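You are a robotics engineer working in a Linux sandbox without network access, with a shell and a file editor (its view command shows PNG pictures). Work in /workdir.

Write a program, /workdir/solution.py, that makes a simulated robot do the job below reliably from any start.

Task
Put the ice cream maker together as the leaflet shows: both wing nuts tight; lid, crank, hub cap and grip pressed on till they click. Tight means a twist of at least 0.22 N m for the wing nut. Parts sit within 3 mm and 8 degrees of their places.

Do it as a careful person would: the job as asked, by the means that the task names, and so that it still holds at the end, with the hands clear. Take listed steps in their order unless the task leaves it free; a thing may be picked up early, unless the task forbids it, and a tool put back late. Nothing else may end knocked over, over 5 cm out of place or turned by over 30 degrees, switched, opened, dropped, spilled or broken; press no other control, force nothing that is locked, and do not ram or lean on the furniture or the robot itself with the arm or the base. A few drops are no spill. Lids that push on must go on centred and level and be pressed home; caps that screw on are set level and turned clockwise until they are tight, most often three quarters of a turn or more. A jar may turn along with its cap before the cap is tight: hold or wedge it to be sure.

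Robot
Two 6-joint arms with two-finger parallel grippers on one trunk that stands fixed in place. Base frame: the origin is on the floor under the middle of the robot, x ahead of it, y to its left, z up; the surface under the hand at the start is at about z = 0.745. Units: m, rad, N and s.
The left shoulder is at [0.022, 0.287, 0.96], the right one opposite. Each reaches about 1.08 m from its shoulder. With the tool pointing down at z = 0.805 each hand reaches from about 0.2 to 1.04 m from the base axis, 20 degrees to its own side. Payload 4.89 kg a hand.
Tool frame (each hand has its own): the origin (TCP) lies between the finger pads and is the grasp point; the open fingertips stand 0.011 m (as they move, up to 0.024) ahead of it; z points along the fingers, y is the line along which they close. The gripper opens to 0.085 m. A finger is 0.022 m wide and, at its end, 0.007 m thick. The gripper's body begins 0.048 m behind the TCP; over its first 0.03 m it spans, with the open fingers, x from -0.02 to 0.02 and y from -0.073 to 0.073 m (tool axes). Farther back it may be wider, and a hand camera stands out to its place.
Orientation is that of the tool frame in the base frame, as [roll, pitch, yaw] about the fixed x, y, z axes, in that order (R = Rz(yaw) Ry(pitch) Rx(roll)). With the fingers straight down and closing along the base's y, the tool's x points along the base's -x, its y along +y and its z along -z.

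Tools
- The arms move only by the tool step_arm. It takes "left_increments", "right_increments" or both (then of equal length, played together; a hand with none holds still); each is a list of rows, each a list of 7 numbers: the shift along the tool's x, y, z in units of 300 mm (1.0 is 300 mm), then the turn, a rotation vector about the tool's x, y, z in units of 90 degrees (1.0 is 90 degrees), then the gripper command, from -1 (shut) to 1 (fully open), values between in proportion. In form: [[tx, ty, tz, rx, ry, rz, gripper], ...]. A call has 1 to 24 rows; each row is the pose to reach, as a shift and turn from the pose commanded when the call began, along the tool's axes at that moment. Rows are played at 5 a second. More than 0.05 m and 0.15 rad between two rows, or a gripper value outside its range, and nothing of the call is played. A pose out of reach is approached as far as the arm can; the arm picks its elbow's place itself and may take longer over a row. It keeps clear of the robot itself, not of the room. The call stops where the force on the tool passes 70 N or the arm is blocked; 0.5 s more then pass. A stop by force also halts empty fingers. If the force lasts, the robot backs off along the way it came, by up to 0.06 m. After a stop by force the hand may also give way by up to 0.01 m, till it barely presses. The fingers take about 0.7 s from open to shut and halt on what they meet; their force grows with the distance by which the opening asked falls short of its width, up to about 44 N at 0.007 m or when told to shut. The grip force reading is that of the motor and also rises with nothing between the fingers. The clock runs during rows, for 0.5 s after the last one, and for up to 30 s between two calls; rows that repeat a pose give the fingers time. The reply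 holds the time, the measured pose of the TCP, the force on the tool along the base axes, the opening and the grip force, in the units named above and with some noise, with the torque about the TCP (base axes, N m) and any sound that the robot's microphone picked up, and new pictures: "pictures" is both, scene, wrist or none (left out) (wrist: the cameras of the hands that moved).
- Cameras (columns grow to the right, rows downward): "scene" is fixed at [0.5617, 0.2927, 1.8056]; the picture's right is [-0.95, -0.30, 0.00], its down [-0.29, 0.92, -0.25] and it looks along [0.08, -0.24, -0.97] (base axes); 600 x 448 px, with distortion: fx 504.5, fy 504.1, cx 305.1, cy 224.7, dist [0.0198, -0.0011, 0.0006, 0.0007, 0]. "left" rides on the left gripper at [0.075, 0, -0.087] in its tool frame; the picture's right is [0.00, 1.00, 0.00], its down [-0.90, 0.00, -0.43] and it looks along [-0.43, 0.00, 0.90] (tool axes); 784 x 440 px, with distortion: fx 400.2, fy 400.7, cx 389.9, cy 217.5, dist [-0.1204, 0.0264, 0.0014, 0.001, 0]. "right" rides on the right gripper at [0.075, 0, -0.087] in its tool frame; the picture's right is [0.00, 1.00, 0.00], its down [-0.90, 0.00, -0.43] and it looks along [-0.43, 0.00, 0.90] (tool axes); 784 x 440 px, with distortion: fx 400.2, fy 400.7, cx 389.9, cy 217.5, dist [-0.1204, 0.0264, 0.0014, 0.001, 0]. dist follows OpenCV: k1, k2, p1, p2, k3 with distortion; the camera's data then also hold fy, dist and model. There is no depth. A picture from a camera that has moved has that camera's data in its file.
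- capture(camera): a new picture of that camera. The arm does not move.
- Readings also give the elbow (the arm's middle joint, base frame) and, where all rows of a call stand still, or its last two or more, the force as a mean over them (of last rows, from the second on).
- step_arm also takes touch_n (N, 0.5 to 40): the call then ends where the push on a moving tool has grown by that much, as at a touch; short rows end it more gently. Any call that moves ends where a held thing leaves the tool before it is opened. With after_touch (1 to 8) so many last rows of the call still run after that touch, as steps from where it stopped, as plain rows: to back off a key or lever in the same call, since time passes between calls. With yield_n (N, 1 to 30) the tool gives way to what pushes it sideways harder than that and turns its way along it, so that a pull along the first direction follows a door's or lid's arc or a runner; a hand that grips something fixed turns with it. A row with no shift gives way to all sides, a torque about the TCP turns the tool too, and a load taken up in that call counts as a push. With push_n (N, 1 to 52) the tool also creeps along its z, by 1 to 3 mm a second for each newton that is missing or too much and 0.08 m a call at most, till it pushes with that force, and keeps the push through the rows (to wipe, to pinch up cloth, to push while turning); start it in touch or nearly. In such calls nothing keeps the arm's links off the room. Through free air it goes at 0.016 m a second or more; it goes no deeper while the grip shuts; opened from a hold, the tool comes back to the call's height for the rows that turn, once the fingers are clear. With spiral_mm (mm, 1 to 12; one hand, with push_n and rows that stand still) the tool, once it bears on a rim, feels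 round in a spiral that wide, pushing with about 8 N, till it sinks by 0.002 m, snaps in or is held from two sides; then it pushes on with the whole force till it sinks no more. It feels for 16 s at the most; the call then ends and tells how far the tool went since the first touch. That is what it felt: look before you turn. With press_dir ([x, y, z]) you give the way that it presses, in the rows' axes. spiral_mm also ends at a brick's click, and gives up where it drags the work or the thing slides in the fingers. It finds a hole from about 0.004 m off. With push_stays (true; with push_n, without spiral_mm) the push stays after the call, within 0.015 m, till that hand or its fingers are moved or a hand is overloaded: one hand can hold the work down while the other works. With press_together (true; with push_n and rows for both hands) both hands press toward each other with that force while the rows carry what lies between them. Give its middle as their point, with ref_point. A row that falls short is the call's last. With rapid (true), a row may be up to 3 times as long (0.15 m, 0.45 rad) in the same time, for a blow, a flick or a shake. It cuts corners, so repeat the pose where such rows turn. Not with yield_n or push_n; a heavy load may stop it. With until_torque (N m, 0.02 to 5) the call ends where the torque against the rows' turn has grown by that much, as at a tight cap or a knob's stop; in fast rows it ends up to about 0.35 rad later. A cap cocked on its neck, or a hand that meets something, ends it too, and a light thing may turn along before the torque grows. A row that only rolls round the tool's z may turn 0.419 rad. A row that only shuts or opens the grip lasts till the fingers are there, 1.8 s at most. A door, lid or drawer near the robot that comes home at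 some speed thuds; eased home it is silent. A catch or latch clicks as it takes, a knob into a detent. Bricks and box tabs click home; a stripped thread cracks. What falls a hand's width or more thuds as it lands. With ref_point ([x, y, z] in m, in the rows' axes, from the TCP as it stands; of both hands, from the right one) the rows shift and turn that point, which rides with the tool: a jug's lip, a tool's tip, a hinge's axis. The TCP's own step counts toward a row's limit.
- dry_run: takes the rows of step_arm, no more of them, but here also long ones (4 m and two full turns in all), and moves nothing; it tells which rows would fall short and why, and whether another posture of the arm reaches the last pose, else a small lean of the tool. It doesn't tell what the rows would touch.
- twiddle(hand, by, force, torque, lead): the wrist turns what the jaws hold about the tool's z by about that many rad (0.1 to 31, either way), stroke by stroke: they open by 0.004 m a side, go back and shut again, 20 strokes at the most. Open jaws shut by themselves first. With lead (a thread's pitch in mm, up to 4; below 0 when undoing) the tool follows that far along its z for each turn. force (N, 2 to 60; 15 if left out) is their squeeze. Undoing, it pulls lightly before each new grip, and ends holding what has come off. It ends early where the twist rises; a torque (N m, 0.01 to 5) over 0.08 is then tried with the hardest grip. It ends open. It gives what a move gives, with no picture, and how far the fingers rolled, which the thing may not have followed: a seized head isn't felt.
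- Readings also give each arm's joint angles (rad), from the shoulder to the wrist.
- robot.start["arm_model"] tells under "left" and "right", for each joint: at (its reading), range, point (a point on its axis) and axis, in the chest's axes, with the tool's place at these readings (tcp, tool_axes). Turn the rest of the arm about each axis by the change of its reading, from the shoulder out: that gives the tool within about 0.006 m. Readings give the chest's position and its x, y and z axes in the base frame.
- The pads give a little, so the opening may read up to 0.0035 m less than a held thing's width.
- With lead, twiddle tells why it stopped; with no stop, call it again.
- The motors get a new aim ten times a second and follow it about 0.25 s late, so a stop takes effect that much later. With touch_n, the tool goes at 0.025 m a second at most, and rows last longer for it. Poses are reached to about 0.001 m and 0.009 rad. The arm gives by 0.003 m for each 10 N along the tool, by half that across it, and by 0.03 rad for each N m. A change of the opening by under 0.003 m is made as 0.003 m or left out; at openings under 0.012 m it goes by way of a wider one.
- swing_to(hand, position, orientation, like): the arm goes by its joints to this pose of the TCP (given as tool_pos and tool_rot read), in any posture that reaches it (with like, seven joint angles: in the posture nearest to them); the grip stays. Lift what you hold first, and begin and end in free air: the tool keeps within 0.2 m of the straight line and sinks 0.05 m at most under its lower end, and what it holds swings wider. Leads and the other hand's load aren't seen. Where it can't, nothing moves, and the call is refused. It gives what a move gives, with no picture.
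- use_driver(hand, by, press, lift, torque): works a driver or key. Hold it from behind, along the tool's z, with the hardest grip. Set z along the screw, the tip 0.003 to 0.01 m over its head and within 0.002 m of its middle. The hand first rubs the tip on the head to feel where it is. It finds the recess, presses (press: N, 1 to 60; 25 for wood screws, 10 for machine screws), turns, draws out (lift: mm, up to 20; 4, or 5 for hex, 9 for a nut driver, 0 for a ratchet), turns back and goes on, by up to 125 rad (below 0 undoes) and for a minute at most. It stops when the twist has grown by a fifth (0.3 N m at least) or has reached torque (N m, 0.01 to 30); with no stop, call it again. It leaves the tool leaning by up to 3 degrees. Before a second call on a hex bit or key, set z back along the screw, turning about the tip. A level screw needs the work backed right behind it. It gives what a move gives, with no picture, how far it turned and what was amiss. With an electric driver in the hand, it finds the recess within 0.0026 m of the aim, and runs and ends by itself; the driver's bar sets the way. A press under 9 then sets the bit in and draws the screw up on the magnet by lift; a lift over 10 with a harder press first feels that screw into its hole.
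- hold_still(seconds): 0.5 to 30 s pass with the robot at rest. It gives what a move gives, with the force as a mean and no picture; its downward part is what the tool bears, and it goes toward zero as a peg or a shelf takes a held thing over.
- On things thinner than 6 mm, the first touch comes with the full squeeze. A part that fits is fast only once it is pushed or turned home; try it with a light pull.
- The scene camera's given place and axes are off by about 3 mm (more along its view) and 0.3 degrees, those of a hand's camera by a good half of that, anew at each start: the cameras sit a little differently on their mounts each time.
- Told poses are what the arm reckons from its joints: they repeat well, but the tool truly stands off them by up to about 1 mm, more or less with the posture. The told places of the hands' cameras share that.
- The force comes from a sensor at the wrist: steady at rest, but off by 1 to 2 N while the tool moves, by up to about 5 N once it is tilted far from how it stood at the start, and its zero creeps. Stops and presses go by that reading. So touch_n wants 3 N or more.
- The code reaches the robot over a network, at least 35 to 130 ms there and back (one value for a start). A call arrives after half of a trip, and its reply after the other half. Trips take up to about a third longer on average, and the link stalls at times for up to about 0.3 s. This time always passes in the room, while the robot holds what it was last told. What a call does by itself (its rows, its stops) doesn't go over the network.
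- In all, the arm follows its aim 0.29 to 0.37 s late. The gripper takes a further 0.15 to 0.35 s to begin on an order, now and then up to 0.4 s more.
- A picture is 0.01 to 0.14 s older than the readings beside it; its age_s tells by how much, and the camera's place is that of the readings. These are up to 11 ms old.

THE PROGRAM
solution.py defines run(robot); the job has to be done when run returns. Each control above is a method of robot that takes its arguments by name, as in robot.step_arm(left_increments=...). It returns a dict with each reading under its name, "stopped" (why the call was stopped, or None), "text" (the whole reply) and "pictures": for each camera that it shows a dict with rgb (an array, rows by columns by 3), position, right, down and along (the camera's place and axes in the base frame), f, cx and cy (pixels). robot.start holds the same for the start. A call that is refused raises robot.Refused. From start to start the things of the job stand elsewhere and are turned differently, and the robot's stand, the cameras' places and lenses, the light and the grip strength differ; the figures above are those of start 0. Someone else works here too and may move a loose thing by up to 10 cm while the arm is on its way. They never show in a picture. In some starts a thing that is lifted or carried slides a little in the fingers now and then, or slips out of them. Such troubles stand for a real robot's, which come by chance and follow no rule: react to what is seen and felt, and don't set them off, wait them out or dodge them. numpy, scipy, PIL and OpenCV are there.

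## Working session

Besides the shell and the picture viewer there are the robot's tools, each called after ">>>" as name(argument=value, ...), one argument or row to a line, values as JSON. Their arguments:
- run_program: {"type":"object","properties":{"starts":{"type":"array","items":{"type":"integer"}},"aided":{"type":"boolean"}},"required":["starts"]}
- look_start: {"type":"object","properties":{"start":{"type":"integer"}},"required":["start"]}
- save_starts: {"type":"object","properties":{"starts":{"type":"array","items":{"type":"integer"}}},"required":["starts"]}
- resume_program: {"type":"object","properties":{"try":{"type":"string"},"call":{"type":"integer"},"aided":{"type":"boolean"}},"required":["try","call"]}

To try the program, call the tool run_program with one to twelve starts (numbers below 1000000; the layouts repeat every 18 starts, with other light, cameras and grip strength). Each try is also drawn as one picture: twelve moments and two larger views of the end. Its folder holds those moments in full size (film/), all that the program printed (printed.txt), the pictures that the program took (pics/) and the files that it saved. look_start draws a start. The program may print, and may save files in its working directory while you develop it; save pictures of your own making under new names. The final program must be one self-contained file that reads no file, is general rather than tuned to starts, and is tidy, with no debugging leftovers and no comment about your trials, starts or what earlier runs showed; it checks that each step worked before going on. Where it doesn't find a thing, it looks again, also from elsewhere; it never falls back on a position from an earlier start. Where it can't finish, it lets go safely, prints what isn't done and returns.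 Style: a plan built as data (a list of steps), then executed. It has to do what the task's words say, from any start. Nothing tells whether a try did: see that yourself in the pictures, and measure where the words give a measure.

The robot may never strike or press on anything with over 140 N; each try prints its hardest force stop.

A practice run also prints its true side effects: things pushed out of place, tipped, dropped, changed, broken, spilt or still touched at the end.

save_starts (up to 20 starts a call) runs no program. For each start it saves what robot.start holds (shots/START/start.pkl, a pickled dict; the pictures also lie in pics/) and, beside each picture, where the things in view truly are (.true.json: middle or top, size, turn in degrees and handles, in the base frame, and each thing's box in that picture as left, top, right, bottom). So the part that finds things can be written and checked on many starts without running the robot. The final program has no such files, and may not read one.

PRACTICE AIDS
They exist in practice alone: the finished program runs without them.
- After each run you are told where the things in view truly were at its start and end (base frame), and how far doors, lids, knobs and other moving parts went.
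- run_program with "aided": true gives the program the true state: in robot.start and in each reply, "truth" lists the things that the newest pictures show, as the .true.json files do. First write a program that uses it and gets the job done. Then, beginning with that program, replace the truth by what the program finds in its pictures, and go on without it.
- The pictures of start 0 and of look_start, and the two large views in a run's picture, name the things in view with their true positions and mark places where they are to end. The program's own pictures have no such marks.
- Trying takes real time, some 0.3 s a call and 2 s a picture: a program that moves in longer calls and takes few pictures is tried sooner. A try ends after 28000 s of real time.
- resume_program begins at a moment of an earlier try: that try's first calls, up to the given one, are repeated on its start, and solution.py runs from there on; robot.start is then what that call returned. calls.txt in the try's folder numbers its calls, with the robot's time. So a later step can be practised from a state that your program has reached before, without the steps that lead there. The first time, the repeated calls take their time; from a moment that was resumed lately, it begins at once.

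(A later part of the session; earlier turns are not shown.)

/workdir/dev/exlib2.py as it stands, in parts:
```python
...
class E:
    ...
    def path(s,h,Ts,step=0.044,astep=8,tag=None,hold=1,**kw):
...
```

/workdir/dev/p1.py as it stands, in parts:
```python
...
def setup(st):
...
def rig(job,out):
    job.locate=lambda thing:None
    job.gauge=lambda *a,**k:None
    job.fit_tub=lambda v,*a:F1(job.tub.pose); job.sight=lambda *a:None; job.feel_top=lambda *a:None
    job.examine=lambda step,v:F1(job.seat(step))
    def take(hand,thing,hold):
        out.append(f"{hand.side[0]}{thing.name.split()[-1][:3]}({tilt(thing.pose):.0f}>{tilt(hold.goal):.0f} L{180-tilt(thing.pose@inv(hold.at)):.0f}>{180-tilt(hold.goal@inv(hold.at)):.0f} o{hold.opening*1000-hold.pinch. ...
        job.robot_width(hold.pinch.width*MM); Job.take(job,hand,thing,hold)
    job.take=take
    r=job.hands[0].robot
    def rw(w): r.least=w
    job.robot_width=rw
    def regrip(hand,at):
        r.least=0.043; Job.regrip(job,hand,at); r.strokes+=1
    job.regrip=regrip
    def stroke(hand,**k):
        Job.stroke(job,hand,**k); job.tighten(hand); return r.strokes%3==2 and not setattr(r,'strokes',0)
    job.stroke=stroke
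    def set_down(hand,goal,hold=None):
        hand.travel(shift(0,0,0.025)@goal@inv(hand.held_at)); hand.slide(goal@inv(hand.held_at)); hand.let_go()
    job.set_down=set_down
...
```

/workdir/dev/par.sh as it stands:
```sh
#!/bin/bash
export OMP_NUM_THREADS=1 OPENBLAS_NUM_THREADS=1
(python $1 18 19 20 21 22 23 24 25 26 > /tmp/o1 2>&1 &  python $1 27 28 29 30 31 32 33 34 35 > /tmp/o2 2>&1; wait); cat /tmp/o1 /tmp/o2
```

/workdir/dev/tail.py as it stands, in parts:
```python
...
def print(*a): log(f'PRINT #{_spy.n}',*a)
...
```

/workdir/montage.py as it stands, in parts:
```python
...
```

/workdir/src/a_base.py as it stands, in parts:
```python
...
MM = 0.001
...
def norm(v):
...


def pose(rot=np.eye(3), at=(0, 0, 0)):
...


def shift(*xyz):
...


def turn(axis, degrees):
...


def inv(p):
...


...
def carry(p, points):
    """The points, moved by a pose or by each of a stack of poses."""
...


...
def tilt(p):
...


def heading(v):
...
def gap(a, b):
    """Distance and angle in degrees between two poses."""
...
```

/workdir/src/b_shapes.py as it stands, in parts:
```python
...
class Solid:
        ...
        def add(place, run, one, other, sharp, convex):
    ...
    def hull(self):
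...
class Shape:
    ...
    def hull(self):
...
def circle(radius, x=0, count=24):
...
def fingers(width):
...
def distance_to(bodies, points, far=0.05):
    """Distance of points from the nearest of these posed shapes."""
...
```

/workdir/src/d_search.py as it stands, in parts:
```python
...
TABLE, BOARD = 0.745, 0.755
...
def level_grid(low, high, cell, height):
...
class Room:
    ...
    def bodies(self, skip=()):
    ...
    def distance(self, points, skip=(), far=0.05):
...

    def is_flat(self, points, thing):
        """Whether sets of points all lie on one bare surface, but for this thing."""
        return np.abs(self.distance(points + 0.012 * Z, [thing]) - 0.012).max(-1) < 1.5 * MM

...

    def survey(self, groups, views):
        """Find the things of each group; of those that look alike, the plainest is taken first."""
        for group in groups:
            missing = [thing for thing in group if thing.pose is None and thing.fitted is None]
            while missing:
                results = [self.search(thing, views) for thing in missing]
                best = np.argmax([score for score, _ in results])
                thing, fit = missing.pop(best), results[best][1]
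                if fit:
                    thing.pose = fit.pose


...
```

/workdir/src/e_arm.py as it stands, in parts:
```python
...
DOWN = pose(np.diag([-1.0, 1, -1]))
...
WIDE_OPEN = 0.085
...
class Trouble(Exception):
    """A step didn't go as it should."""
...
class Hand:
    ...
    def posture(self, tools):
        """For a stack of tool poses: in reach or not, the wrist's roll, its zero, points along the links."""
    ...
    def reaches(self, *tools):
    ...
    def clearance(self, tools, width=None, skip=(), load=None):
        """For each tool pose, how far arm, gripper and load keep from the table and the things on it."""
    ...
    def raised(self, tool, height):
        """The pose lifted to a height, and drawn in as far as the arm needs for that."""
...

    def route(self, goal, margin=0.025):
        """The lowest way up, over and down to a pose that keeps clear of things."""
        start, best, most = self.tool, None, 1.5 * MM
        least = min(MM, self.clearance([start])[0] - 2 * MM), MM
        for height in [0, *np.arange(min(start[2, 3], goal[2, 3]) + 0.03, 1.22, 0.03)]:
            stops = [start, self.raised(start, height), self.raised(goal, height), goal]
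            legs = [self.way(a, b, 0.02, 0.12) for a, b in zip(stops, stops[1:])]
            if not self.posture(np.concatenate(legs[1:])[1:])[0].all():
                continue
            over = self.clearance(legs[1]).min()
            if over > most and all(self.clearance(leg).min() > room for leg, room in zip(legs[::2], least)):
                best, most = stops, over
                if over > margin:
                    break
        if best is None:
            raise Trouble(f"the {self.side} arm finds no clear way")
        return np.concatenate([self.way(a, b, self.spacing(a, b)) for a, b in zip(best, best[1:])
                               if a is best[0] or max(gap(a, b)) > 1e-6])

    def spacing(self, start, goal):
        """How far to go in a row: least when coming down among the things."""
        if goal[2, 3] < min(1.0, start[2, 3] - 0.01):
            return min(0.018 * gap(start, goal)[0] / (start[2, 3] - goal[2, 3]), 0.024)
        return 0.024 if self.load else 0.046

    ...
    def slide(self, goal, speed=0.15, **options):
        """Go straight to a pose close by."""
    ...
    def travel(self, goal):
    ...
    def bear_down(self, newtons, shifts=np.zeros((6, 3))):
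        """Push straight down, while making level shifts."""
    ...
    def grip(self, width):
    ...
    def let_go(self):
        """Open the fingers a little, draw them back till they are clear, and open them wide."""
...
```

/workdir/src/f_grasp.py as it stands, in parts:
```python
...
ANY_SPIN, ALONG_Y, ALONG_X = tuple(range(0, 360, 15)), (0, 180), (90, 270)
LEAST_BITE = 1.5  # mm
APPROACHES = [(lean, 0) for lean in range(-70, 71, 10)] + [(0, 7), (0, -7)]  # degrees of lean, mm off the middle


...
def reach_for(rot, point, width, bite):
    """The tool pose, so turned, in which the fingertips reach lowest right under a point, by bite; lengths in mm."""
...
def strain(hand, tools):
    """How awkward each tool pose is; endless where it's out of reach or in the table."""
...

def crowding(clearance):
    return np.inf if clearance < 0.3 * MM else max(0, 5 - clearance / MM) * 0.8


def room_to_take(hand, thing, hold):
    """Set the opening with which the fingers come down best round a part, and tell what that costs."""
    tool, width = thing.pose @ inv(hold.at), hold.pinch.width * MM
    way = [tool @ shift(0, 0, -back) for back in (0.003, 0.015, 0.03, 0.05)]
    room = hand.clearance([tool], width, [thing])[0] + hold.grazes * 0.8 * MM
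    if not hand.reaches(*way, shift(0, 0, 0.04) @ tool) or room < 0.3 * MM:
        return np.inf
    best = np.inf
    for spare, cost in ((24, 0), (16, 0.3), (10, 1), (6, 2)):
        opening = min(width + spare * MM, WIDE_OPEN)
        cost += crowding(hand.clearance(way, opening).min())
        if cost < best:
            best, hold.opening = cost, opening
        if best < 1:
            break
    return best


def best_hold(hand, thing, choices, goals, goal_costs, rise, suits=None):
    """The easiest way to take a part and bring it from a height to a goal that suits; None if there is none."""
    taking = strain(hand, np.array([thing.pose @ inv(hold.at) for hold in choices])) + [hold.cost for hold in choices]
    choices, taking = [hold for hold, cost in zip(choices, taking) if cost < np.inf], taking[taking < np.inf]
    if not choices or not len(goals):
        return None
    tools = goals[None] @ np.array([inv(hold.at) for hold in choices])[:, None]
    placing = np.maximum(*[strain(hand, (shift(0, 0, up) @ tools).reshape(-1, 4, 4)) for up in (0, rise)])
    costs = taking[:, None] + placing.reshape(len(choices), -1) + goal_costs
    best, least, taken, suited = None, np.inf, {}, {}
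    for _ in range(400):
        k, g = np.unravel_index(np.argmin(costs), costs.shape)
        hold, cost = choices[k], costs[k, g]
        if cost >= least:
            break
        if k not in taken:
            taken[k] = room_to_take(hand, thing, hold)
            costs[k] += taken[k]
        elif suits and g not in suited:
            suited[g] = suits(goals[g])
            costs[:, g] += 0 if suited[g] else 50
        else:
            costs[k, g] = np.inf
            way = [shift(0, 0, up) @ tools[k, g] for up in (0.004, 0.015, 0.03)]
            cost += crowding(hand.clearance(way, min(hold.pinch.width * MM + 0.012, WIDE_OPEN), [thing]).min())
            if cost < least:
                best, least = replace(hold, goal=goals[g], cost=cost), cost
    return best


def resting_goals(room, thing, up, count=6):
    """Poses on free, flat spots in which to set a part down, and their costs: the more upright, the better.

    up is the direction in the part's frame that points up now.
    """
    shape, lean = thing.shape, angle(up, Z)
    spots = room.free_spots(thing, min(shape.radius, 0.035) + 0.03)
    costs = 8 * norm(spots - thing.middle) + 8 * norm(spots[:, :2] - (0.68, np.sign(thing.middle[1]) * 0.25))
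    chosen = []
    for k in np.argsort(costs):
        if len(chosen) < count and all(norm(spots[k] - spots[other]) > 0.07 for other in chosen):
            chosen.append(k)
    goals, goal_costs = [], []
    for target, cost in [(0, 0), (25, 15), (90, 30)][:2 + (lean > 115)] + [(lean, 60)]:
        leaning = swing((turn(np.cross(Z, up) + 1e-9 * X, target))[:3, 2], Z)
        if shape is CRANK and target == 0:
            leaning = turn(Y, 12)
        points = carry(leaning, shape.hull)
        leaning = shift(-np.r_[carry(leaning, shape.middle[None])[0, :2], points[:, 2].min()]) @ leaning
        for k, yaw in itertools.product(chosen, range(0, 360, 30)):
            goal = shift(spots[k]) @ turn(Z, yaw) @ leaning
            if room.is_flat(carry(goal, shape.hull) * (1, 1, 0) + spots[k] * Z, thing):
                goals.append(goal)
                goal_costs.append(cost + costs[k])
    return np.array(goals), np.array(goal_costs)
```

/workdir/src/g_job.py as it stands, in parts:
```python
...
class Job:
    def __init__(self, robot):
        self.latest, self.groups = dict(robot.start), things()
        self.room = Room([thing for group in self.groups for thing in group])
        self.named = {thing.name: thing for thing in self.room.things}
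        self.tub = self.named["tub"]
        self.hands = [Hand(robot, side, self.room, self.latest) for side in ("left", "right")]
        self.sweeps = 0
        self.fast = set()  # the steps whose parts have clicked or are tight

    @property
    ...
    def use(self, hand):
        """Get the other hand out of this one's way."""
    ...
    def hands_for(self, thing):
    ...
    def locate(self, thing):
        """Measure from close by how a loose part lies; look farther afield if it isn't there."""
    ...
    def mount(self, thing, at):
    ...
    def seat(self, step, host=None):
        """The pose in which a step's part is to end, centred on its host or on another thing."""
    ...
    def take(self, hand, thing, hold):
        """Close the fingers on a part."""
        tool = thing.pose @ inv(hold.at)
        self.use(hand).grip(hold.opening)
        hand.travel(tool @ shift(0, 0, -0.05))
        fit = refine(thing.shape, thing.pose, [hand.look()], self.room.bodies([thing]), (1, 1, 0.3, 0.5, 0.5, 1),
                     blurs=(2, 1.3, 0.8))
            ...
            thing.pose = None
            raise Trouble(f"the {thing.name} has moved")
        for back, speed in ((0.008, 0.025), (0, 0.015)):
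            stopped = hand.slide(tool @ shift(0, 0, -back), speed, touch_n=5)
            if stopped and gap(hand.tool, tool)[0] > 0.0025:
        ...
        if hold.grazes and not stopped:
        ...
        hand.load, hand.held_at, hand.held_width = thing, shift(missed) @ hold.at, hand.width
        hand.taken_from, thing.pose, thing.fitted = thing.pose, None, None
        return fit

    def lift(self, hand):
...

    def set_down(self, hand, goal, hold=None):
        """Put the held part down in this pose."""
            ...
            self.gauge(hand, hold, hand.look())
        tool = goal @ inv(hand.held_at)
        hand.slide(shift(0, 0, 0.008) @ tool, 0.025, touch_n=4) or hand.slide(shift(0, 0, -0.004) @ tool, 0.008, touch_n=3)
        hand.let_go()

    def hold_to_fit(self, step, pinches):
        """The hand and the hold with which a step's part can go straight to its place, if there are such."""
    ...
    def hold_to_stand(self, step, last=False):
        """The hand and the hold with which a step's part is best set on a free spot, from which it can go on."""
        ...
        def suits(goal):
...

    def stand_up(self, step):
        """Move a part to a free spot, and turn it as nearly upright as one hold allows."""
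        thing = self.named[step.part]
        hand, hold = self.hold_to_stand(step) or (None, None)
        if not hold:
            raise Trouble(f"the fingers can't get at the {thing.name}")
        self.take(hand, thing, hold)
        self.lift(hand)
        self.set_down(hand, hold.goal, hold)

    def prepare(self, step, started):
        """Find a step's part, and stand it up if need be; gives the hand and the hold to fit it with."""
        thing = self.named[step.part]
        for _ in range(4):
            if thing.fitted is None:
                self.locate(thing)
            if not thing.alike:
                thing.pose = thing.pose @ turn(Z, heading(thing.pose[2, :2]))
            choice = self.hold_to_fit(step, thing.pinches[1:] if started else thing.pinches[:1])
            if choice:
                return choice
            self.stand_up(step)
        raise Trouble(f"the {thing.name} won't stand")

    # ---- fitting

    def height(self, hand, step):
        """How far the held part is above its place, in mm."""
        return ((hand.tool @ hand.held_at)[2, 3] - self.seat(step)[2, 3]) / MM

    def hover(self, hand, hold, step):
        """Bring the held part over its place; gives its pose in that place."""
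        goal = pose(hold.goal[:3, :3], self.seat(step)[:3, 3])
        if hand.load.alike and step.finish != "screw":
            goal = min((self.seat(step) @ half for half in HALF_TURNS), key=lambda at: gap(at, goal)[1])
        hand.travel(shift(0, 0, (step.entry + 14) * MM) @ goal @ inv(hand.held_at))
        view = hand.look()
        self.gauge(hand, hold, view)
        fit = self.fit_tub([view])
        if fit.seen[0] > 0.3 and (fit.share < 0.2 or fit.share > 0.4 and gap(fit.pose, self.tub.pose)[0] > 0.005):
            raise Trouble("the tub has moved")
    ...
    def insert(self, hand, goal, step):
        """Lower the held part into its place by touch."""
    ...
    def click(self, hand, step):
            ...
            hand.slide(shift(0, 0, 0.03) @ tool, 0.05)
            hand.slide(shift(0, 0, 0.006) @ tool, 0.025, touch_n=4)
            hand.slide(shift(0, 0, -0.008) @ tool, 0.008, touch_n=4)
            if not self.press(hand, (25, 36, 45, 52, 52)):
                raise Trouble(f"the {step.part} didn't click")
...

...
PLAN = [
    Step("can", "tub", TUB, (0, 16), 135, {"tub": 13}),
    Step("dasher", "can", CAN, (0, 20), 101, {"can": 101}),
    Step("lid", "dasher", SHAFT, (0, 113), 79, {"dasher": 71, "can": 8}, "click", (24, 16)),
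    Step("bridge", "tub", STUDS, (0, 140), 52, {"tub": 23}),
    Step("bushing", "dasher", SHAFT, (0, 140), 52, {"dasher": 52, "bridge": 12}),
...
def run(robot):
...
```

```bash
cd /workdir; python - <<'E'
s=open('src/e_arm.py').read()
a=s.index("    def route(self"); b=s.index("    def spacing(self")
s=s[:a]+'''    def is_clear(self, start, goal, room):
        tools = self.way(start, goal, 0.02, 0.12)
        return self.clearance(tools).min() > room

    def way_out(self, tool, room):
        """The nearest pose beside this one that has a clear way to it and a clear way up."""
        for aside in np.vstack([[0, 0], *[circle(far, count=8) for far in (0.02, 0.045, 0.08)]]):
            out = shift(*aside, 0) @ tool
            if self.reaches(out) and self.is_clear(tool, out, room) and self.is_clear(out, self.raised(out, 1.05), room):
                return out
        return tool

    def arch(self, start, goal, room, margin=0.025):
        """The corners of the lowest way up, over and down to a pose that keeps clear of things; None if there is none."""
        best, most = None, 1.5 * MM
        for height in [0, *np.arange(min(start[2, 3], goal[2, 3]) + 0.03, 1.22, 0.03)]:
            stops = [start, self.raised(start, height), self.raised(goal, height), goal]
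            legs = [self.way(a, b, 0.02, 0.12) for a, b in zip(stops[1:], stops[2:])]
            over = self.clearance(legs[0]).min() if self.posture(np.concatenate(legs)[1:])[0].all() else 0
            if over > most and self.is_clear(*stops[:2], room) and self.is_clear(*stops[2:], MM):
                best, most = stops, over
                if over > margin:
                    break
        return best

    def route(self, goal):
        """Poses along a clear way to a pose."""
        start = self.tool
        room = min(MM, self.clearance([start])[0] - 2 * MM)
        stops = self.arch(start, goal, room) or self.arch(self.way_out(start, room), self.way_out(goal, MM), room)
        if not stops:
            raise Trouble(f"the {self.side} arm finds no clear way")
        legs = [(a, b) for a, b in zip([start, *stops], [*stops, goal]) if max(gap(a, b)) > 1e-6] or [(start, goal)]
        return np.concatenate([self.way(a, b, self.spacing(a, b)) for a, b in legs])

'''+s[b:]
open('src/e_arm.py','w').write(s)

s=open('src/f_grasp.py').read()
s+='''

def best_drag(hand, thing):
    """The pose of shut fingertips on top of a part, and the level shift that draws it into the most room; or None."""
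    points = carry(thing.pose, thing.shape.skin)
    top = points[np.argmax(points[:, 2] - 0.5 * norm((points - thing.middle)[:, :2]))]
    body = points[::len(points) // 200 + 1] + 0.02 * Z
    shifts = np.c_[circle(DRAG, count=12), np.zeros(12)]
    rooms = [min(hand.room.distance(body + way, [thing]).mean(), 0.02) - 0.2 * norm((top + way - (0.7, 0, 0))[:2]) * DRAG
             if hand.room.distance(body + way / 2 - 0.017 * Z, [thing]).min() > 0.5 * MM else -np.inf for way in shifts]
    tools = np.array([reach_for((turn(Z, yaw) @ DOWN @ turn(Y, lean))[:3, :3], top, 0, 0)
                      for yaw in range(0, 360, 20) for lean in (0, 20, -20, 40, -40)])
    costs = strain(hand, tools)[:, None] + (max(rooms) - np.array(rooms)) / MM
    for k, s in zip(*np.unravel_index(np.argsort(costs, None)[:300], costs.shape)):
        way = [shift(0, 0, 0.03) @ tools[k], *[shift(share * shifts[s]) @ tools[k] for share in (0, 0.5, 1)]]
        if costs[k, s] < np.inf and hand.reaches(*way) and hand.clearance(way, 0, [thing]).min() > 2 * MM:
            return tools[k], shifts[s]
    return None
'''
s=s.replace("LEAST_BITE = 1.5  # mm\n","LEAST_BITE = 1.5  # mm\nDRAG = 0.04\n")
open('src/f_grasp.py','w').write(s)
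E
grep -n "def distance" -A22 src/d_search.py; grep -n "def distance" -A16 src/b_shapes.py; sed -n '/^class Thing/,/^class Room/p' src/d_search.py
```

```text
192:    def distance(self, points, skip=(), far=0.05):
193-        return np.minimum(points[..., 2] - TABLE, distance_to(self.bodies(skip), points, far))
194-
195-    def find_table(self, views):
196-        grid = level_grid((0.2, -1.1), (1.6, 1.1), 0.005, TABLE)
197-        wood, seen = np.sum([view.flatten(grid, view.colour(["table"]) * view.uncovered([]), view.uncovered([]))
198-                             for view in views], 0)
199-        wood = cv2.morphologyEx(np.uint8(cv2.blur(wood / (seen + 0.1), (3, 3)) > 0.5), cv2.MORPH_OPEN, np.ones((3, 3)))
200-        _, labels, stats, _ = cv2.connectedComponentsWithStats(cv2.morphologyEx(wood, cv2.MORPH_CLOSE, np.ones((13, 13))))
201-        points = grid[labels == 1 + np.argmax(stats[1:, cv2.CC_STAT_AREA])]
202-        corners = points[ConvexHull(points[:, :2]).vertices]
203-        rim = np.vstack([np.linspace(a, b, 8) for a, b in zip(corners, np.roll(corners, 1, 0))])
204-        self.top = rim - 6 * MM * unit(rim - rim.mean(0))
205-
206-    def spots(self, thing, views, tints, frees, count):
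207-        """Points over the table where most of the thing's colour is seen."""
208-        shape = thing.shape
209-        cell = max(shape.radius / 10, 3 * MM)
210-        votes, grids = [], []
211-        tops = np.arange(0.015, shape.high[2] + 0.02, 0.05) if thing.loose else [min(shape.high[2] * 0.7, 0.1)]
212-        for height in tops:
213-            grid = level_grid(self.top.min(0), self.top.max(0), cell, TABLE + height)
214-            total, weight = 0, 0.3
40:    def distance(self, points):
41-        p = carry(self.back, points)
42-        if self.depth is None:
43-            return self.flat_distance(np.c_[np.hypot(p[:, 0], p[:, 1]), p[:, 2]])
44-        a = self.flat_distance(p[:, :2])
45-        b = np.maximum(self.depth[0] - p[:, 2], p[:, 2] - self.depth[1])
46-        return np.where((a > 0) & (b > 0), np.hypot(a, b), np.maximum(a, b))
47-
48-    def sweep(self, flat, stations, vector=False):
49-        """Points or vectors of the outline, taken to these angles or depths."""
50-        if self.depth is None:
51-            return np.c_[flat[0] * np.cos(stations), flat[0] * np.sin(stations), flat[1] + 0 * stations]
52-        return np.c_[np.tile(flat, (len(stations), 1)), stations * (not vector)]
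53-
54-    def stations(self, flat, least=1):
55-        """Even stations along the sweep, and the length between two."""
56-        low, high = (0, 2 * np.pi) if self.depth is None else self.depth
--
147:    def distance(self, points, far=0.05):
148-        """Signed distance of points in the shape's frame; beyond far it is only a lower bound."""
149-        out = norm(np.maximum(np.maximum(self.low - points, points - self.high), 0))
150-        near = out <= far
151-        if near.any():
152-            out[near] = np.min([solid.distance(points[near]) for solid in self.solids], 0)
153-        return out
154-
155-
156-def circle(radius, x=0, count=24):
157-    around = np.linspace(0, 2 * np.pi, count, endpoint=False)
158-    return np.c_[x + radius * np.cos(around), radius * np.sin(around)]
159-
160-
161-def oblong(x, y):
162-    return [(x[0], y[0]), (x[1], y[0]), (x[1], y[1]), (x[0], y[1])]
163-
--
253:def distance_to(bodies, points, far=0.05):
254-    """Distance of points from the nearest of these posed shapes."""
255-    flat = points.reshape(-1, 3)
256-    out = np.full(len(flat), np.inf)
257-    low, high = flat.min(0), flat.max(0)
258-    for shape, at in bodies:
259-        middle = carry(at, shape.middle[None])[0]
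260-        apart = norm(middle - np.clip(middle, low, high)) - shape.radius
261-        out = np.minimum(out, apart if apart > far else shape.distance(carry(inv(at), flat), far))
262-    return out.reshape(points.shape[:-1])
class Thing:
    name: str
    shape: Shape
    colours: tuple
    alike: int  # at how many turns about its z it looks the same; 0 if it is round
    pinches: tuple = ()  # where the fingers can take it; the first is the one to fit it by
    plain: float = 0.42  # the share of its edges that must show before a fit is believed
    pose: np.ndarray = None  # None while its place isn't known
    fitted: np.ndarray = None  # its pose in the tub's frame, once it sits in the ice cream maker

    @property
    def loose(self):
        return bool(self.pinches)

    @property
    def middle(self):
        return carry(self.pose, self.shape.middle[None])[0]

    def attitudes(self):
        """Turns that sample all the ways in which it can lie."""
        step = 18 if self.loose else 6
        spins = np.arange(0, -360 / self.alike, -step) if self.alike else [0]
        angles = [(yaw, lean, spin) for lean in range(0, 181 if self.loose else 1, step) for spin in spins
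                  for yaw in np.linspace(0, 360, 1 + int(360 / step * np.sin(np.radians(lean))), endpoint=False)]
        return Rotation.from_euler("ZYZ", angles, degrees=True).as_matrix()


@functools.lru_cache(maxsize=None)
def sketch(shape, sight):
    """A shape from one of the SIGHTS, as points about its middle with a run and a weight each.

    They lie on its edges, then on its faces, then in a ring just outside it.
    """
    toward = SIGHTS[sight]
    points, across, _, lengths = outline(shape, shape.middle + (0.3 + shape.radius) * toward, 3 * EDGE_POINTS)
    edges = np.c_[points, np.cross(across, toward), lengths * len(points) / EDGE_POINTS]
    plane = swing(Z, toward)[:3, :2]
    flat = shape.skin @ plane
    cells = np.int32((flat - flat.min(0)) / shape.radius * 12) @ (1, 100)
    order = np.lexsort((-shape.skin @ toward, cells))
    front = np.random.default_rng(0).permutation(order[np.r_[True, np.diff(cells[order]) > 0]])
    faces = np.c_[shape.skin[front], np.zeros((len(front), 3)), np.full(len(front), len(front) * shape.radius / 120)]
    corners = shape.skin[ConvexHull(flat).vertices]
    runs = np.roll(corners, -1, 0) - corners
    summed = np.r_[0, np.cumsum(norm(runs @ plane))]
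    marks = np.interp((np.arange(RING_POINTS) + 0.5) * summed[-1] / RING_POINTS, summed, np.arange(len(summed)))
    sides = marks.astype(int)
    ring = (corners[sides] + (marks - sides)[:, None] * runs[sides]
            + (0.08 * shape.radius + 3 * MM) * unit(np.cross(runs[sides], toward)))
    out = np.vstack([edges[np.linspace(0, len(edges) - 1, EDGE_POINTS).astype(int)],
                     faces[np.arange(FACE_POINTS) % len(faces)] / (1, 1, 1, 1, 1, 1, FACE_POINTS),
                     np.c_[ring, np.zeros((RING_POINTS, 3)), np.full(RING_POINTS, summed[-1] / RING_POINTS)]])
    out[:, :3] -= shape.middle
    return np.float32(out)


def level_grid(low, high, cell, height):
    x, y = np.meshgrid(np.arange(low[0], high[0], cell), np.arange(low[1], high[1], cell))
    return np.stack([x, y, np.full_like(x, height)], -1)


class Patch:
    """What a view shows round a point, laid on a level grid: the edges of a thing's colour, by direction."""

    WAYS = 12

    def __init__(self, view, thing, centre, tint, free):
        self.view, self.shape, self.eye = view, thing.shape, np.float32(view.eye[:3, 3])
        self.cell = np.clip(self.shape.radius / 30, 0.7 * MM, 2 * MM + self.shape.radius / 150)
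        half = 1.7 * self.shape.radius + 0.012
        self.corner = np.float32(centre - (half, half, 0))
        grid = level_grid(centre - half, centre + half, self.cell, centre[2])
        spacing = self.cell * view.focal[0] / norm(centre - self.eye)
        soft = cv2.GaussianBlur(view.rgb, (0, 0), max(0.3, 0.45 * spacing))
        rgb, tint, free = view.flatten(grid, soft, tint, free)
        self.in_sight = free[len(free) // 3:-len(free) // 3, len(free) // 3:-len(free) // 3].mean()
        gx, gy = slopes_of(rgb)
        xx, yy, xy = np.sum(gx * gx, 2), np.sum(gy * gy, 2), np.sum(gx * gy, 2)
        slope, way = np.sqrt(xx + yy), np.arctan2(2 * xy, xx - yy) / 2
        cells = np.float32(np.indices(slope.shape)[::-1].transpose(1, 2, 0))
        step = np.stack([np.cos(way), np.sin(way)], -1)
        ridge = np.all([slope >= cv2.remap(slope, cells + k * step, None, cv2.INTER_LINEAR) for k in (-1, 1)], 0)
        self.tint, self.free = cv2.blur(tint, (3, 3)), free > 0.9
        self.edges = ridge * clearness(slope, 0) * (0.25 + 0.75 * cv2.dilate(self.tint, np.ones((5, 5)))) * self.free
        off = (way[None] * self.WAYS / np.pi - np.arange(self.WAYS)[:, None, None]) % self.WAYS
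        self.off = np.minimum(off, self.WAYS - off)

    def spread(self, blur):
        """Set how far (m) from an edge a point still counts."""
        cells = max(blur / self.cell, 0.8)
        out = np.float32(self.edges * np.exp(-0.5 * (self.off / (0.7 + cells / 6)) ** 2))
        for axis in (1, 2):
            out = functools.reduce(np.maximum, (np.roll(out, k, axis) * np.float32(np.exp(-0.5 * (k / cells) ** 2))
                                                for k in range(-int(2 * cells + 1), int(2 * cells + 2))))
        self.gain = np.float32(self.free * np.vstack([out - 0.22, [self.tint - 0.3, np.minimum(0.4 - self.tint, 0)]]))
        self.gain[:, [0, -1]] = self.gain[:, :, [0, -1]] = 0

    def score(self, turns, middles, offsets=((0, 0),)):
        """How well the shape's edges are borne out, for each pose and each level offset."""
        turns, middles = np.float32(turns), np.float32(middles)
        sights, index = np.unique(np.argmax(((self.eye - middles)[:, None] @ turns)[:, 0] @ SIGHTS.T, 1),
                                  return_inverse=True)
        drawn = np.array([sketch(self.shape, sight) for sight in sights])[index]
        rays = drawn[..., :3] @ turns.transpose(0, 2, 1) + (middles - self.eye)[:, None]
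        runs = drawn[..., 3:6] @ turns.transpose(0, 2, 1)
        slant = rays[..., :2] / np.minimum(rays[..., 2:], -1e-3)
        runs = runs[..., :2] - slant * runs[..., 2:]
        ways = np.int32(np.round(np.arctan2(runs[..., 0], -runs[..., 1]) * self.WAYS / np.pi)) % self.WAYS
        ways[:, EDGE_POINTS:] = self.WAYS + np.repeat([0, 1], [FACE_POINTS, RING_POINTS])
        cells = np.int32((slant * (self.corner[2] - self.eye[2]) + (self.eye - self.corner)[:2]) / self.cell + 0.5)
        rows, columns = self.free.shape
        return np.stack([np.einsum("ij,ij->i", drawn[..., 6], self.gain[
            ways, np.clip(cells[..., 1] + dy, 0, rows - 1), np.clip(cells[..., 0] + dx, 0, columns - 1)])
            for dx, dy in np.int32(np.round(np.divide(offsets, self.cell)))], 1)


def distinct(thing, turns, middles, scores, count, apart):
    """The best poses that differ from each other by a share of the thing's size."""
    chosen, scores = [], scores.copy()
    while len(chosen) < count and np.isfinite(scores.max()):
        k = np.argmax(scores)
        chosen.append(k)
        same = norm(middles - middles[k]) / thing.shape.radius + norm(turns[:, :, 2] - turns[k, :, 2]) < apart
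        if thing.alike:
            same &= np.abs(turns[:, :, 0] @ turns[k, :, 0]) > np.cos(apart)
        scores[same] = -np.inf
    return chosen


def guesses(thing, patches, centre, floors, room, count=6):
    """The poses near a point that fit the patches best, each with its score."""
    shape, chance = thing.shape, np.random.default_rng(0)
    size = min(shape.radius, 0.1)

    def sunk(turns, middles):
        """What a pose loses for reaching into the table or other things."""
        points = (shape.outposts(24) - shape.middle) @ turns.transpose(0, 2, 1) + middles[:, None]
        depth = -room.distance(points, [thing], far=0).min(1)
        return thing.loose * len(patches) * 0.3 * size * np.maximum(0, depth / MM - 2 - 20 * size)

    turns = thing.attitudes()
    heights = -((shape.hull - shape.middle) @ turns[:, 2].T).min(0)
    middles = np.vstack([np.c_[np.tile(centre[:2], (len(turns), 1)), floor + heights] for floor in floors])
    turns = np.tile(turns, (len(floors), 1, 1))
    offsets = np.mgrid[-3:4, -3:4].reshape(2, -1).T * (0.15 * shape.radius + MM)
    for patch in patches:
        patch.spread(0.13 * size + MM)
    scores = sum(patch.score(turns, middles, offsets) for patch in patches)
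    middles[:, :2] += offsets[scores.argmax(1)]
    scores = scores.max(1) - 0.5 * sunk(turns, middles)
    upright = np.argmax(scores - 9 * (turns[:, 2, 2] < 0.99))
    chosen = [upright, *distinct(thing, turns, middles, scores, 23, 0.4)]
    turns, middles = turns[chosen], middles[chosen]
    for scale in (1, 0.6, 0.36, 0.2):
        for patch in patches:
            patch.spread(0.1 * size * scale + 0.5 * MM)
        for _ in range(2):
            jolts = chance.normal(size=(len(turns), 40, 6)) * scale * (1, 1, 1, 1, 1, 0.6)
            jolts[:, 0] = jolts[0, :, :2] = 0
            jolts[..., [0, 1, 5]] *= thing.loose
            spins = Rotation.from_rotvec(0.12 * size / shape.radius * jolts[..., :3].reshape(-1, 3)).as_matrix()
            turns = spins @ np.repeat(turns, 40, 0)
            middles = (middles[:, None] + 0.07 * size * jolts[..., 3:]).reshape(-1, 3)
            scores = sum(patch.score(turns, middles)[:, 0] for patch in patches) - sunk(turns, middles)
            best = np.arange(0, len(scores), 40) + scores.reshape(-1, 40).argmax(1)
            turns, middles, scores = turns[best], middles[best], scores[best]
    return [(scores[k] / len(patches), pose(turns[k], middles[k]) @ shift(-shape.middle))
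            for k in {0, *distinct(thing, turns, middles, scores, count, 0.3)} if scores[k] > 0]


class Room:
```

```bash
cd /workdir; python - <<'E'
s=open('src/f_grasp.py').read()
a=s.index("def best_drag")
s=s[:a]+'''def best_drag(hand, thing):
    """The pose of shut fingertips on top of a part, and the level shift that draws it into the most room; or None."""
    room, points = hand.room, carry(thing.pose, thing.shape.skin)
    top = points[np.argmax(points[:, 2] - 0.5 * norm((points - thing.middle)[:, :2]))]
    column = thing.middle + np.outer((0, 0.05, 0.1), Z)
    shifts = [way for way in np.c_[circle(DRAG, count=12), np.zeros(12)] if room.inside(top + way) > 0.08
              and min(room.distance(points + share * way, [thing]).min() for share in (0.25, 0.6, 1)) > -2.5 * MM]
    rooms = np.array([np.minimum(distance_to(room.bodies([thing]), column + way, 0.1), 0.1).sum() for way in shifts])
    tools = np.array([reach_for((turn(Z, yaw) @ DOWN @ turn(Y, lean))[:3, :3], top, 0, 0)
                      for yaw in range(0, 360, 20) for lean in (0, 20, -20, 40, -40)])
    costs = strain(hand, tools)[:, None] - 100 * rooms
    for k, s in zip(*np.unravel_index(np.argsort(costs, None), costs.shape)):
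        way = [shift(0, 0, 0.03) @ tools[k], *[shift(share * shifts[s]) @ tools[k] for share in (0, 0.5, 1)]]
        if costs[k, s] < np.inf and hand.reaches(*way) and hand.clearance(way, 0, [thing]).min() > 2 * MM:
            return tools[k], shifts[s]
    return None
'''
open('src/f_grasp.py','w').write(s)
s=open('src/d_search.py').read()
a=s.index("    def is_flat"); b=s.index("    def survey(self, groups")
s=s[:a]+'''    def inside(self, point):
        """How far a point is from the table's edge."""
        return cv2.pointPolygonTest(np.float32(self.top[:, :2]), tuple(point[:2]), True)

    def is_flat(self, points, thing):
        """Whether sets of points all lie on one bare surface, but for this thing."""
        return np.abs(self.distance(points + 0.012 * Z, [thing]) - 0.012).max(-1) < 1.5 * MM

    def free_spots(self, thing, radius):
        """Points on the table or a board with flat, empty room all round."""
        disc = np.c_[np.vstack([circle(radius * k, count=16) for k in (1, 0.66, 0.33)]), np.zeros(48)]
        grid = np.vstack([level_grid((0.5, -0.5), (0.9, 0.55), 0.025, floor).reshape(-1, 3) for floor in (TABLE, BOARD)])
        flat = grid[self.is_flat(grid[:, None] + disc, thing)]
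        return flat[[self.inside(point) > thing.shape.radius + 0.07 for point in flat]]

'''+s[b:]
open('src/d_search.py','w').write(s)
s=open('src/g_job.py').read()
a=s.index("    def stand_up(self, step):"); b=s.index("    # ---- fitting")
s=s[:a]+'''    def stand_up(self, step):
        """Move a part to a free spot, and turn it as nearly upright as one hold allows; tells whether there is a way."""
        hand, hold = self.hold_to_stand(step) or (None, None)
        if hold:
            self.take(hand, self.named[step.part], hold)
            self.lift(hand)
            self.set_down(hand, hold.goal, hold)
        return bool(hold)

    def drag(self, thing):
        """Set the fingertips on a part that they can't get round, and draw it into the open."""
        self.misses = 0
        for hand in self.hands_for(thing):
            tool, way = best_drag(hand, thing) or (None, None)
            if tool is not None:
                self.use(hand).grip(0)
                hand.travel(shift(0, 0, 0.025) @ tool)
                hand.slide(shift(0, 0, 0.006) @ tool, 0.025, touch_n=4) or hand.slide(shift(0, 0, -0.004) @ tool, 0.008, touch_n=3)
                hand.bear_down(4, np.outer(np.linspace(0, 1, 16), way))
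                thing.pose = shift(way) @ thing.pose
                hand.let_go()
                return
        raise Trouble(f"the fingers can't get at the {thing.name}")

    def prepare(self, step, started):
        """Find a step's part, and stand it up if need be; gives the hand and the hold to fit it with."""
        thing = self.named[step.part]
        for _ in range(5):
            if thing.fitted is None:
                self.locate(thing)
            if not thing.alike:
                thing.pose = thing.pose @ turn(Z, heading(thing.pose[2, :2]))
            awkward = self.misses > 1 and thing.fitted is None
            choice = not awkward and self.hold_to_fit(step, thing.pinches[1:] if started else thing.pinches[:1])
            if choice:
                return choice
            if awkward or not self.stand_up(step):
                self.drag(thing)
        raise Trouble(f"the {thing.name} won't stand")

'''+s[b:]
s=s.replace('''        self.sweeps = 0
''','''        self.sweeps = 0
        self.misses = 0  # how often in a row the fingers have failed to get hold of a part
''')
s=s.replace('''        for back, speed in ((0.008, 0.025), (0, 0.015)):
            stopped''','''        self.misses += 1
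        for back, speed in ((0.008, 0.025), (0, 0.015)):
            stopped''')
s=s.replace('''        hand.taken_from, thing.pose, thing.fitted = thing.pose, None, None
''','''        hand.taken_from, thing.pose, thing.fitted, self.misses = thing.pose, None, None, 0
''')
s=s.replace('''    def set_down(self, hand, goal, hold=None):''','''    def land(self, hand, tool):
        """Go down to about this pose, till the hand touches something."""
        if not hand.slide(shift(0, 0, 0.007) @ tool, 0.025, touch_n=4):
            hand.slide(shift(0, 0, -0.005) @ tool, 0.008, touch_n=3)

    def set_down(self, hand, goal, hold=None):''')
s=s.replace('''        tool = goal @ inv(hand.held_at)
        hand.slide(shift(0, 0, 0.008) @ tool, 0.025, touch_n=4) or hand.slide(shift(0, 0, -0.004) @ tool, 0.008, touch_n=3)
''','''        self.land(hand, goal @ inv(hand.held_at))
''')
s=s.replace('''                hand.slide(shift(0, 0, 0.006) @ tool, 0.025, touch_n=4) or hand.slide(shift(0, 0, -0.004) @ tool, 0.008, touch_n=3)
''','''                self.land(hand, tool)
''')
s=s.replace('''            hand.slide(shift(0, 0, 0.006) @ tool, 0.025, touch_n=4)
            hand.slide(shift(0, 0, -0.008) @ tool, 0.008, touch_n=4)
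''','''            self.land(hand, tool)
''')
open('src/g_job.py','w').write(s)
s=open('dev/p1.py').read()
s=s.replace("    job.take=take\n","    job.take=take\n    def drag(thing):\n        p=thing.pose[:3,3]; Job.drag(job,thing); out.append(f'drag{np.round((thing.pose[:3,3]-p)[:2]*1000)}')\n    job.drag=drag\n")
open('dev/p1.py','w').write(s)
E
dev/par.sh dev/p1.py > /tmp/p1.txt; cat /tmp/p1.txt
```

```text
0 9s t=559 . . . . . . . rcra(92>12 L50>43 o24 c7) . . . .
1 7s t=534 . . . . . . . . . . .
2 23s t=605 . . . . . . . . rcra(90>12 L50>41 o24 c7) . rcap(89>0 L61>29 o16 c12) . . .
3 8s t=556 . . . . . . . rcra(90>12 L50>42 o24 c6) . . rgri(87>0 L42>47 o24 c8) .
4 9s t=600 . . . . . . lnut(90>0 L40>50 o24 c20) . . . rgri(87>0 L20>67 o24 c9) .
5 7s t=552 . . . . . . . . . . .
6 14s t=585 . . . . . rnut(129>90 L10>29 o24 c36) rnut(90>25 L10>55 o24 c22) . . . . rgri(112>0 L60>52 o24 c9) .
7 39s t=633 . . . . rbus(179>179 L0>0 o24 c62) lbus(179>90 L40>49 o24 c35) lbus(90>0 L40>50 o24 c5) . . rnut(37>0 L22>15 o24 c2) . rcra(90>12 L50>42 o24 c6) . . . .
8 151s t=654 . . . . . . . lcra(95>12 L51>46 o24 c7) . lcap(179>90 L60>29 o24 c37) lcap(90>25 L0>65 o24 c24) . . .
9 14s t=647 . ldas(99>99 L30>30 o24 c66) ldas(99>0 L33>70 o24 c8) . . lbri(19>0 L20>27 o24 c24) . . lnut(0>0 L10>10 o24 c8) . . rcra(93>12 L50>44 o24 c7) . . . rgri(86>0 L33>56 o24 c8) .
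10 7s t=530 . . . . . . . . . rgri(88>0 L40>48 o24 c7) .
11 11s t=630 . . . rbri(13>0 L30>31 o24 c20) . . . lnut(0>0 L10>10 o24 c7) . rcra(90>12 L50>42 o24 c7) . . . .
12 7s t=552 . . . . . . . . . . .
13 12s t=460 . . . . . rnut(43>0 L12>41 o24 c4) . !!second wing nut: the fingers can't get at the second wing nut . . . .
14 9s t=577 . . . . . . rnut(128>25 L40>63 o24 c24) . rcra(90>12 L50>41 o24 c6) . . . .
15 9s t=588 . . . . . . . . rcra(91>12 L50>42 o24 c7) . . rgri(84>0 L33>54 o24 c7) .
16 9s t=623 . . . . lbus(61>0 L13>60 o24 c8) . . . rnut(39>0 L20>19 o24 c3) . rcra(92>12 L50>43 o24 c7) . . . .
17 9s t=554 . . . . . . . . . . . .
```

```bash
cd /workdir; cat > /tmp/q.py <<'E'
import sys; sys.path.insert(0,'/workdir/dev')
from p1 import *
import lib
job=setup(31)
for step in PLAN[:6]: job.mount(job.named[step.part],job.seat(step))
thing=job.named['second wing nut']; hand=job.hands[1]; room=job.room
points=carry(thing.pose,thing.shape.skin); top = points[np.argmax(points[:, 2] - 0.5 * norm((points - thing.middle)[:, :2]))]
print(top,points[:,2].min())
for way in np.c_[circle(DRAG, count=12), np.zeros(12)]: print(way,room.inside(top+way),[round(room.distance(points + share * way, [thing]).min()*1000,1) for share in (0,0.25, 0.6, 1)])
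E
python /tmp/q.py 2>&1| grep -v "\^\^\|~~"
```

```text
[ 0.5608 -0.2132  0.7623] 0.7447475285671862
[0.04 0.   0.  ] 0.07378835033172644 [np.float64(-0.3), np.float64(-4.2), np.float64(-5.0), np.float64(-5.0)]
[0.0346 0.02   0.    ] 0.06851815701380275 [np.float64(-0.3), np.float64(-2.8), np.float64(-5.0), np.float64(-5.0)]
[0.02   0.0346 0.    ] 0.053942282428726715 [np.float64(-0.3), np.float64(-0.3), np.float64(-5.0), np.float64(-5.0)]
[0.   0.04 0.  ] 0.03396621854314527 [np.float64(-0.3), np.float64(-0.3), np.float64(-0.3), np.float64(-0.3)]
[-0.02    0.0346  0.    ] 0.013942654783693807 [np.float64(-0.3), np.float64(-0.3), np.float64(-0.3), np.float64(-0.3)]
[-0.0346  0.02    0.    ] -0.000763215783963942 [np.float64(-0.3), np.float64(-0.3), np.float64(-0.3), np.float64(-0.3)]
[-0.04  0.    0.  ] -0.0041513070887102994 [np.float64(-0.3), np.float64(-0.3), np.float64(-0.3), np.float64(-0.3)]
[-0.0346 -0.02    0.    ] -0.0009407116404156795 [np.float64(-0.3), np.float64(-0.3), np.float64(-0.3), np.float64(-0.3)]
[-0.02   -0.0346  0.    ] 0.013635222548718302 [np.float64(-0.3), np.float64(-0.3), np.float64(-0.3), np.float64(-0.3)]
[-0.   -0.04  0.  ] 0.033611226565752106 [np.float64(-0.3), np.float64(-0.3), np.float64(-0.3), np.float64(-0.3)]
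[ 0.02   -0.0346  0.    ] 0.05363485019375121 [np.float64(-0.3), np.float64(-0.3), np.float64(-5.0), np.float64(-5.0)]
[ 0.0346 -0.02    0.    ] 0.068340661157351 [np.float64(-0.3), np.float64(-2.8), np.float64(-5.0), np.float64(-5.0)]
```

```bash
cd /workdir; python - <<'E'
s=open('src/f_grasp.py').read()
s=s.replace("DRAG = 0.04\n","DRAGS = np.c_[np.vstack([circle(0.012, count=12), circle(0.04, count=12)]), np.zeros(24)]\n")
s=s.replace('''    shifts = [way for way in np.c_[circle(DRAG, count=12), np.zeros(12)] if room.inside(top + way) > 0.08
''','''    shifts = [way for way in DRAGS if room.inside(thing.middle + way) > 0.02
''')
s=s.replace('''    rooms = np.array([np.minimum(distance_to(room.bodies([thing]), column + way, 0.1), 0.1).sum() for way in shifts])
''','''    rooms = np.array([np.minimum(distance_to(room.bodies([thing]), column + way, 0.1), 0.1).sum()
                      + 0.3 * min(room.inside(thing.middle + way), 0.1) for way in shifts])
''')
s=s.replace("((24, 0), (16, 0.3), (10, 1), (6, 2))","((24, 0), (16, 0.3), (10, 1), (6, 2), (4, 5))")
open('src/f_grasp.py','w').write(s)
E
python dev/p1.py 31; cat > /tmp/q.py <<'E'
import sys; sys.path.insert(0,'/workdir/dev')
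from p1 import *
import lib
job=setup(26)
for step in PLAN[:8]: job.mount(job.named[step.part],job.seat(step))
thing=job.named['hub cap']; print(thing.pose)
o=job.hold_to_stand
def w(step,last=False):
    t=time.time(); r=o(step,last)
    if last: L.append((round(tilt(thing.pose)),bool(r)))
    return r
job.hold_to_stand=w; L=[]
import cProfile,pstats
cProfile.run('r=job.hold_to_stand(PLAN[8])','/tmp/prof'); print(L); pstats.Stats('/tmp/prof').sort_stats('cumtime').print_stats(8)
E
python /tmp/q.py 2>&1| grep -v "\^\^\|~~" | cut -c1-200 | tail -22
```

```text
13 14s t=579 . . . . . rnut(43>0 L12>41 o24 c4) . drag[-12.   0.] rnut(90>0 L40>50 o24 c15) . . . . .
 [ 0.8407 -0.5415 -0.0064 -0.3263]
 [-0.0151 -0.0116 -0.9998  0.7635]
 [ 0.      0.      0.      1.    ]]
[(90, False), (90, False), (90, True), (90, True), (90, True), (90, True), (90, True), (90, True), (90, False), (90, False), (90, True), (90, False), (90, True), (90, False), (90, True), (90, True), (
Tue Dec 29 18:59:11 2026    /tmp/prof

         120386516 function calls (120386192 primitive calls) in 232.023 seconds

   Ordered by: cumulative time
   List reduced from 201 to 8 due to restriction <8>

   ncalls  tottime  percall  cumtime  percall filename:lineno(function)
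        1    0.000    0.000  232.023  232.023 {built-in method builtins.exec}
        1    0.000    0.000  232.023  232.023 <string>:1(<module>)
     82/1    0.015    0.000  232.023  232.023 /tmp/q.py:8(w)
     82/1    0.017    0.000  232.023  232.023 /workdir/src/g_job.py:301(hold_to_stand)
    164/2    1.236    0.008  231.617  115.808 /workdir/src/f_grasp.py:98(best_hold)
       81    0.001    0.000  227.556    2.809 /workdir/src/g_job.py:306(suits)
    58631    0.693    0.000  210.443    0.004 /workdir/src/e_arm.py:110(clearance)
   123464    0.729    0.000  196.247    0.002 /workdir/src/d_search.py:192(distance)
```

```bash
cd /workdir; python - <<'E'
s=open('src/f_grasp.py').read()
a=s.index("    best, least, taken, suited"); b=s.index("def resting_goals")
s=s[:a]+'''    taken, placed, suited = set(), set(), set()
    for _ in range(1500):
        k, g = np.unravel_index(np.argmin(costs), costs.shape)
        if np.isinf(costs[k, g]):
            break
        if k not in taken:
            taken.add(k)
            costs[k] += room_to_take(hand, thing, choices[k])
        elif (k, g) not in placed:
            placed.add((k, g))
            way = [shift(0, 0, up) @ tools[k, g] for up in (0.004, 0.015, 0.03)]
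            opening = min(choices[k].pinch.width * MM + 0.012, WIDE_OPEN)
            costs[k, g] += crowding(hand.clearance(way, opening, [thing]).min())
        elif suits and g not in suited:
            suited.add(g)
            costs[:, g] += 0 if suits(goals[g]) else 50
        else:
            return replace(choices[k], goal=goals[g], cost=costs[k, g])
    return None


'''+s[b:]
s=s.replace('''    placing = np.maximum(*[strain(hand, (shift(0, 0, up) @ tools).reshape(-1, 4, 4)) for up in (0, rise)])
    costs = taking[:, None] + placing.reshape(len(choices), -1) + goal_costs
''','''    placing = np.maximum(*[strain(hand, (shift(0, 0, up) @ tools).reshape(-1, 4, 4)) for up in (0, rise)])
    costs = taking[:, None] + placing.reshape(len(choices), -1) + goal_costs
    tips = np.array([finger_corners(hold.pinch.width + 12) for hold in choices])
    floors = (goals[:, 2, :3] @ thing.shape.hull.T).min(1) + goals[:, 2, 3]
    costs[(tools[..., 2, :3] @ tips.transpose(0, 2, 1)).min(2) + tools[..., 2, 3] < np.minimum(floors, BOARD) - 4 * MM] = np.inf
''')
s=s.replace('''def crowding(clearance):''','''@functools.lru_cache(maxsize=None)
def finger_corners(width_mm):
    return np.vstack([carry(at, shape.hull) for shape, at in fingers(min(width_mm * MM, WIDE_OPEN))])


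def crowding(clearance):''')
open('src/f_grasp.py','w').write(s)
E
grep -n "^def fingers" -A8 src/b_shapes.py;  grep -n "^def gripper" -A8 src/b_shapes.py; python dev/p1.py 26 25 24
```

```text
243:def fingers(width):
244-    return [(FINGER, half @ shift(0, width / 2, fingertip(width))) for half in HALF_TURNS]
245-
246-
247-def gripper(width):
248-    """The shapes of the gripper at this opening, with their poses in the tool frame."""
249-    links = knuckle(int(round(width / MM / 4)) * 4)
250-    return fingers(width) + [(links, half) for half in HALF_TURNS] + [(PALM, np.eye(4))]
251-
247:def gripper(width):
248-    """The shapes of the gripper at this opening, with their poses in the tool frame."""
249-    links = knuckle(int(round(width / MM / 4)) * 4)
250-    return fingers(width) + [(links, half) for half in HALF_TURNS] + [(PALM, np.eye(4))]
251-
252-
253-def distance_to(bodies, points, far=0.05):
254-    """Distance of points from the nearest of these posed shapes."""
255-    flat = points.reshape(-1, 3)
8 14s t=644 . . . . . . . lcra(95>12 L51>46 o24 c7) . lcap(179>90 L60>29 o24 c37) rcap(90>25 L40>25 o24 c18) . . .
7 19s t=626 . . . . lbus(179>179 L0>0 o24 c61) lbus(179>90 L40>49 o24 c35) lbus(90>0 L40>50 o24 c5) . . rnut(37>0 L22>15 o24 c2) . rcra(90>12 L50>42 o24 c6) . . . .
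6 9s t=585 . . . . . rnut(129>90 L10>29 o24 c36) rnut(90>25 L10>55 o24 c22) . . . . rgri(112>0 L60>52 o24 c9) .
```

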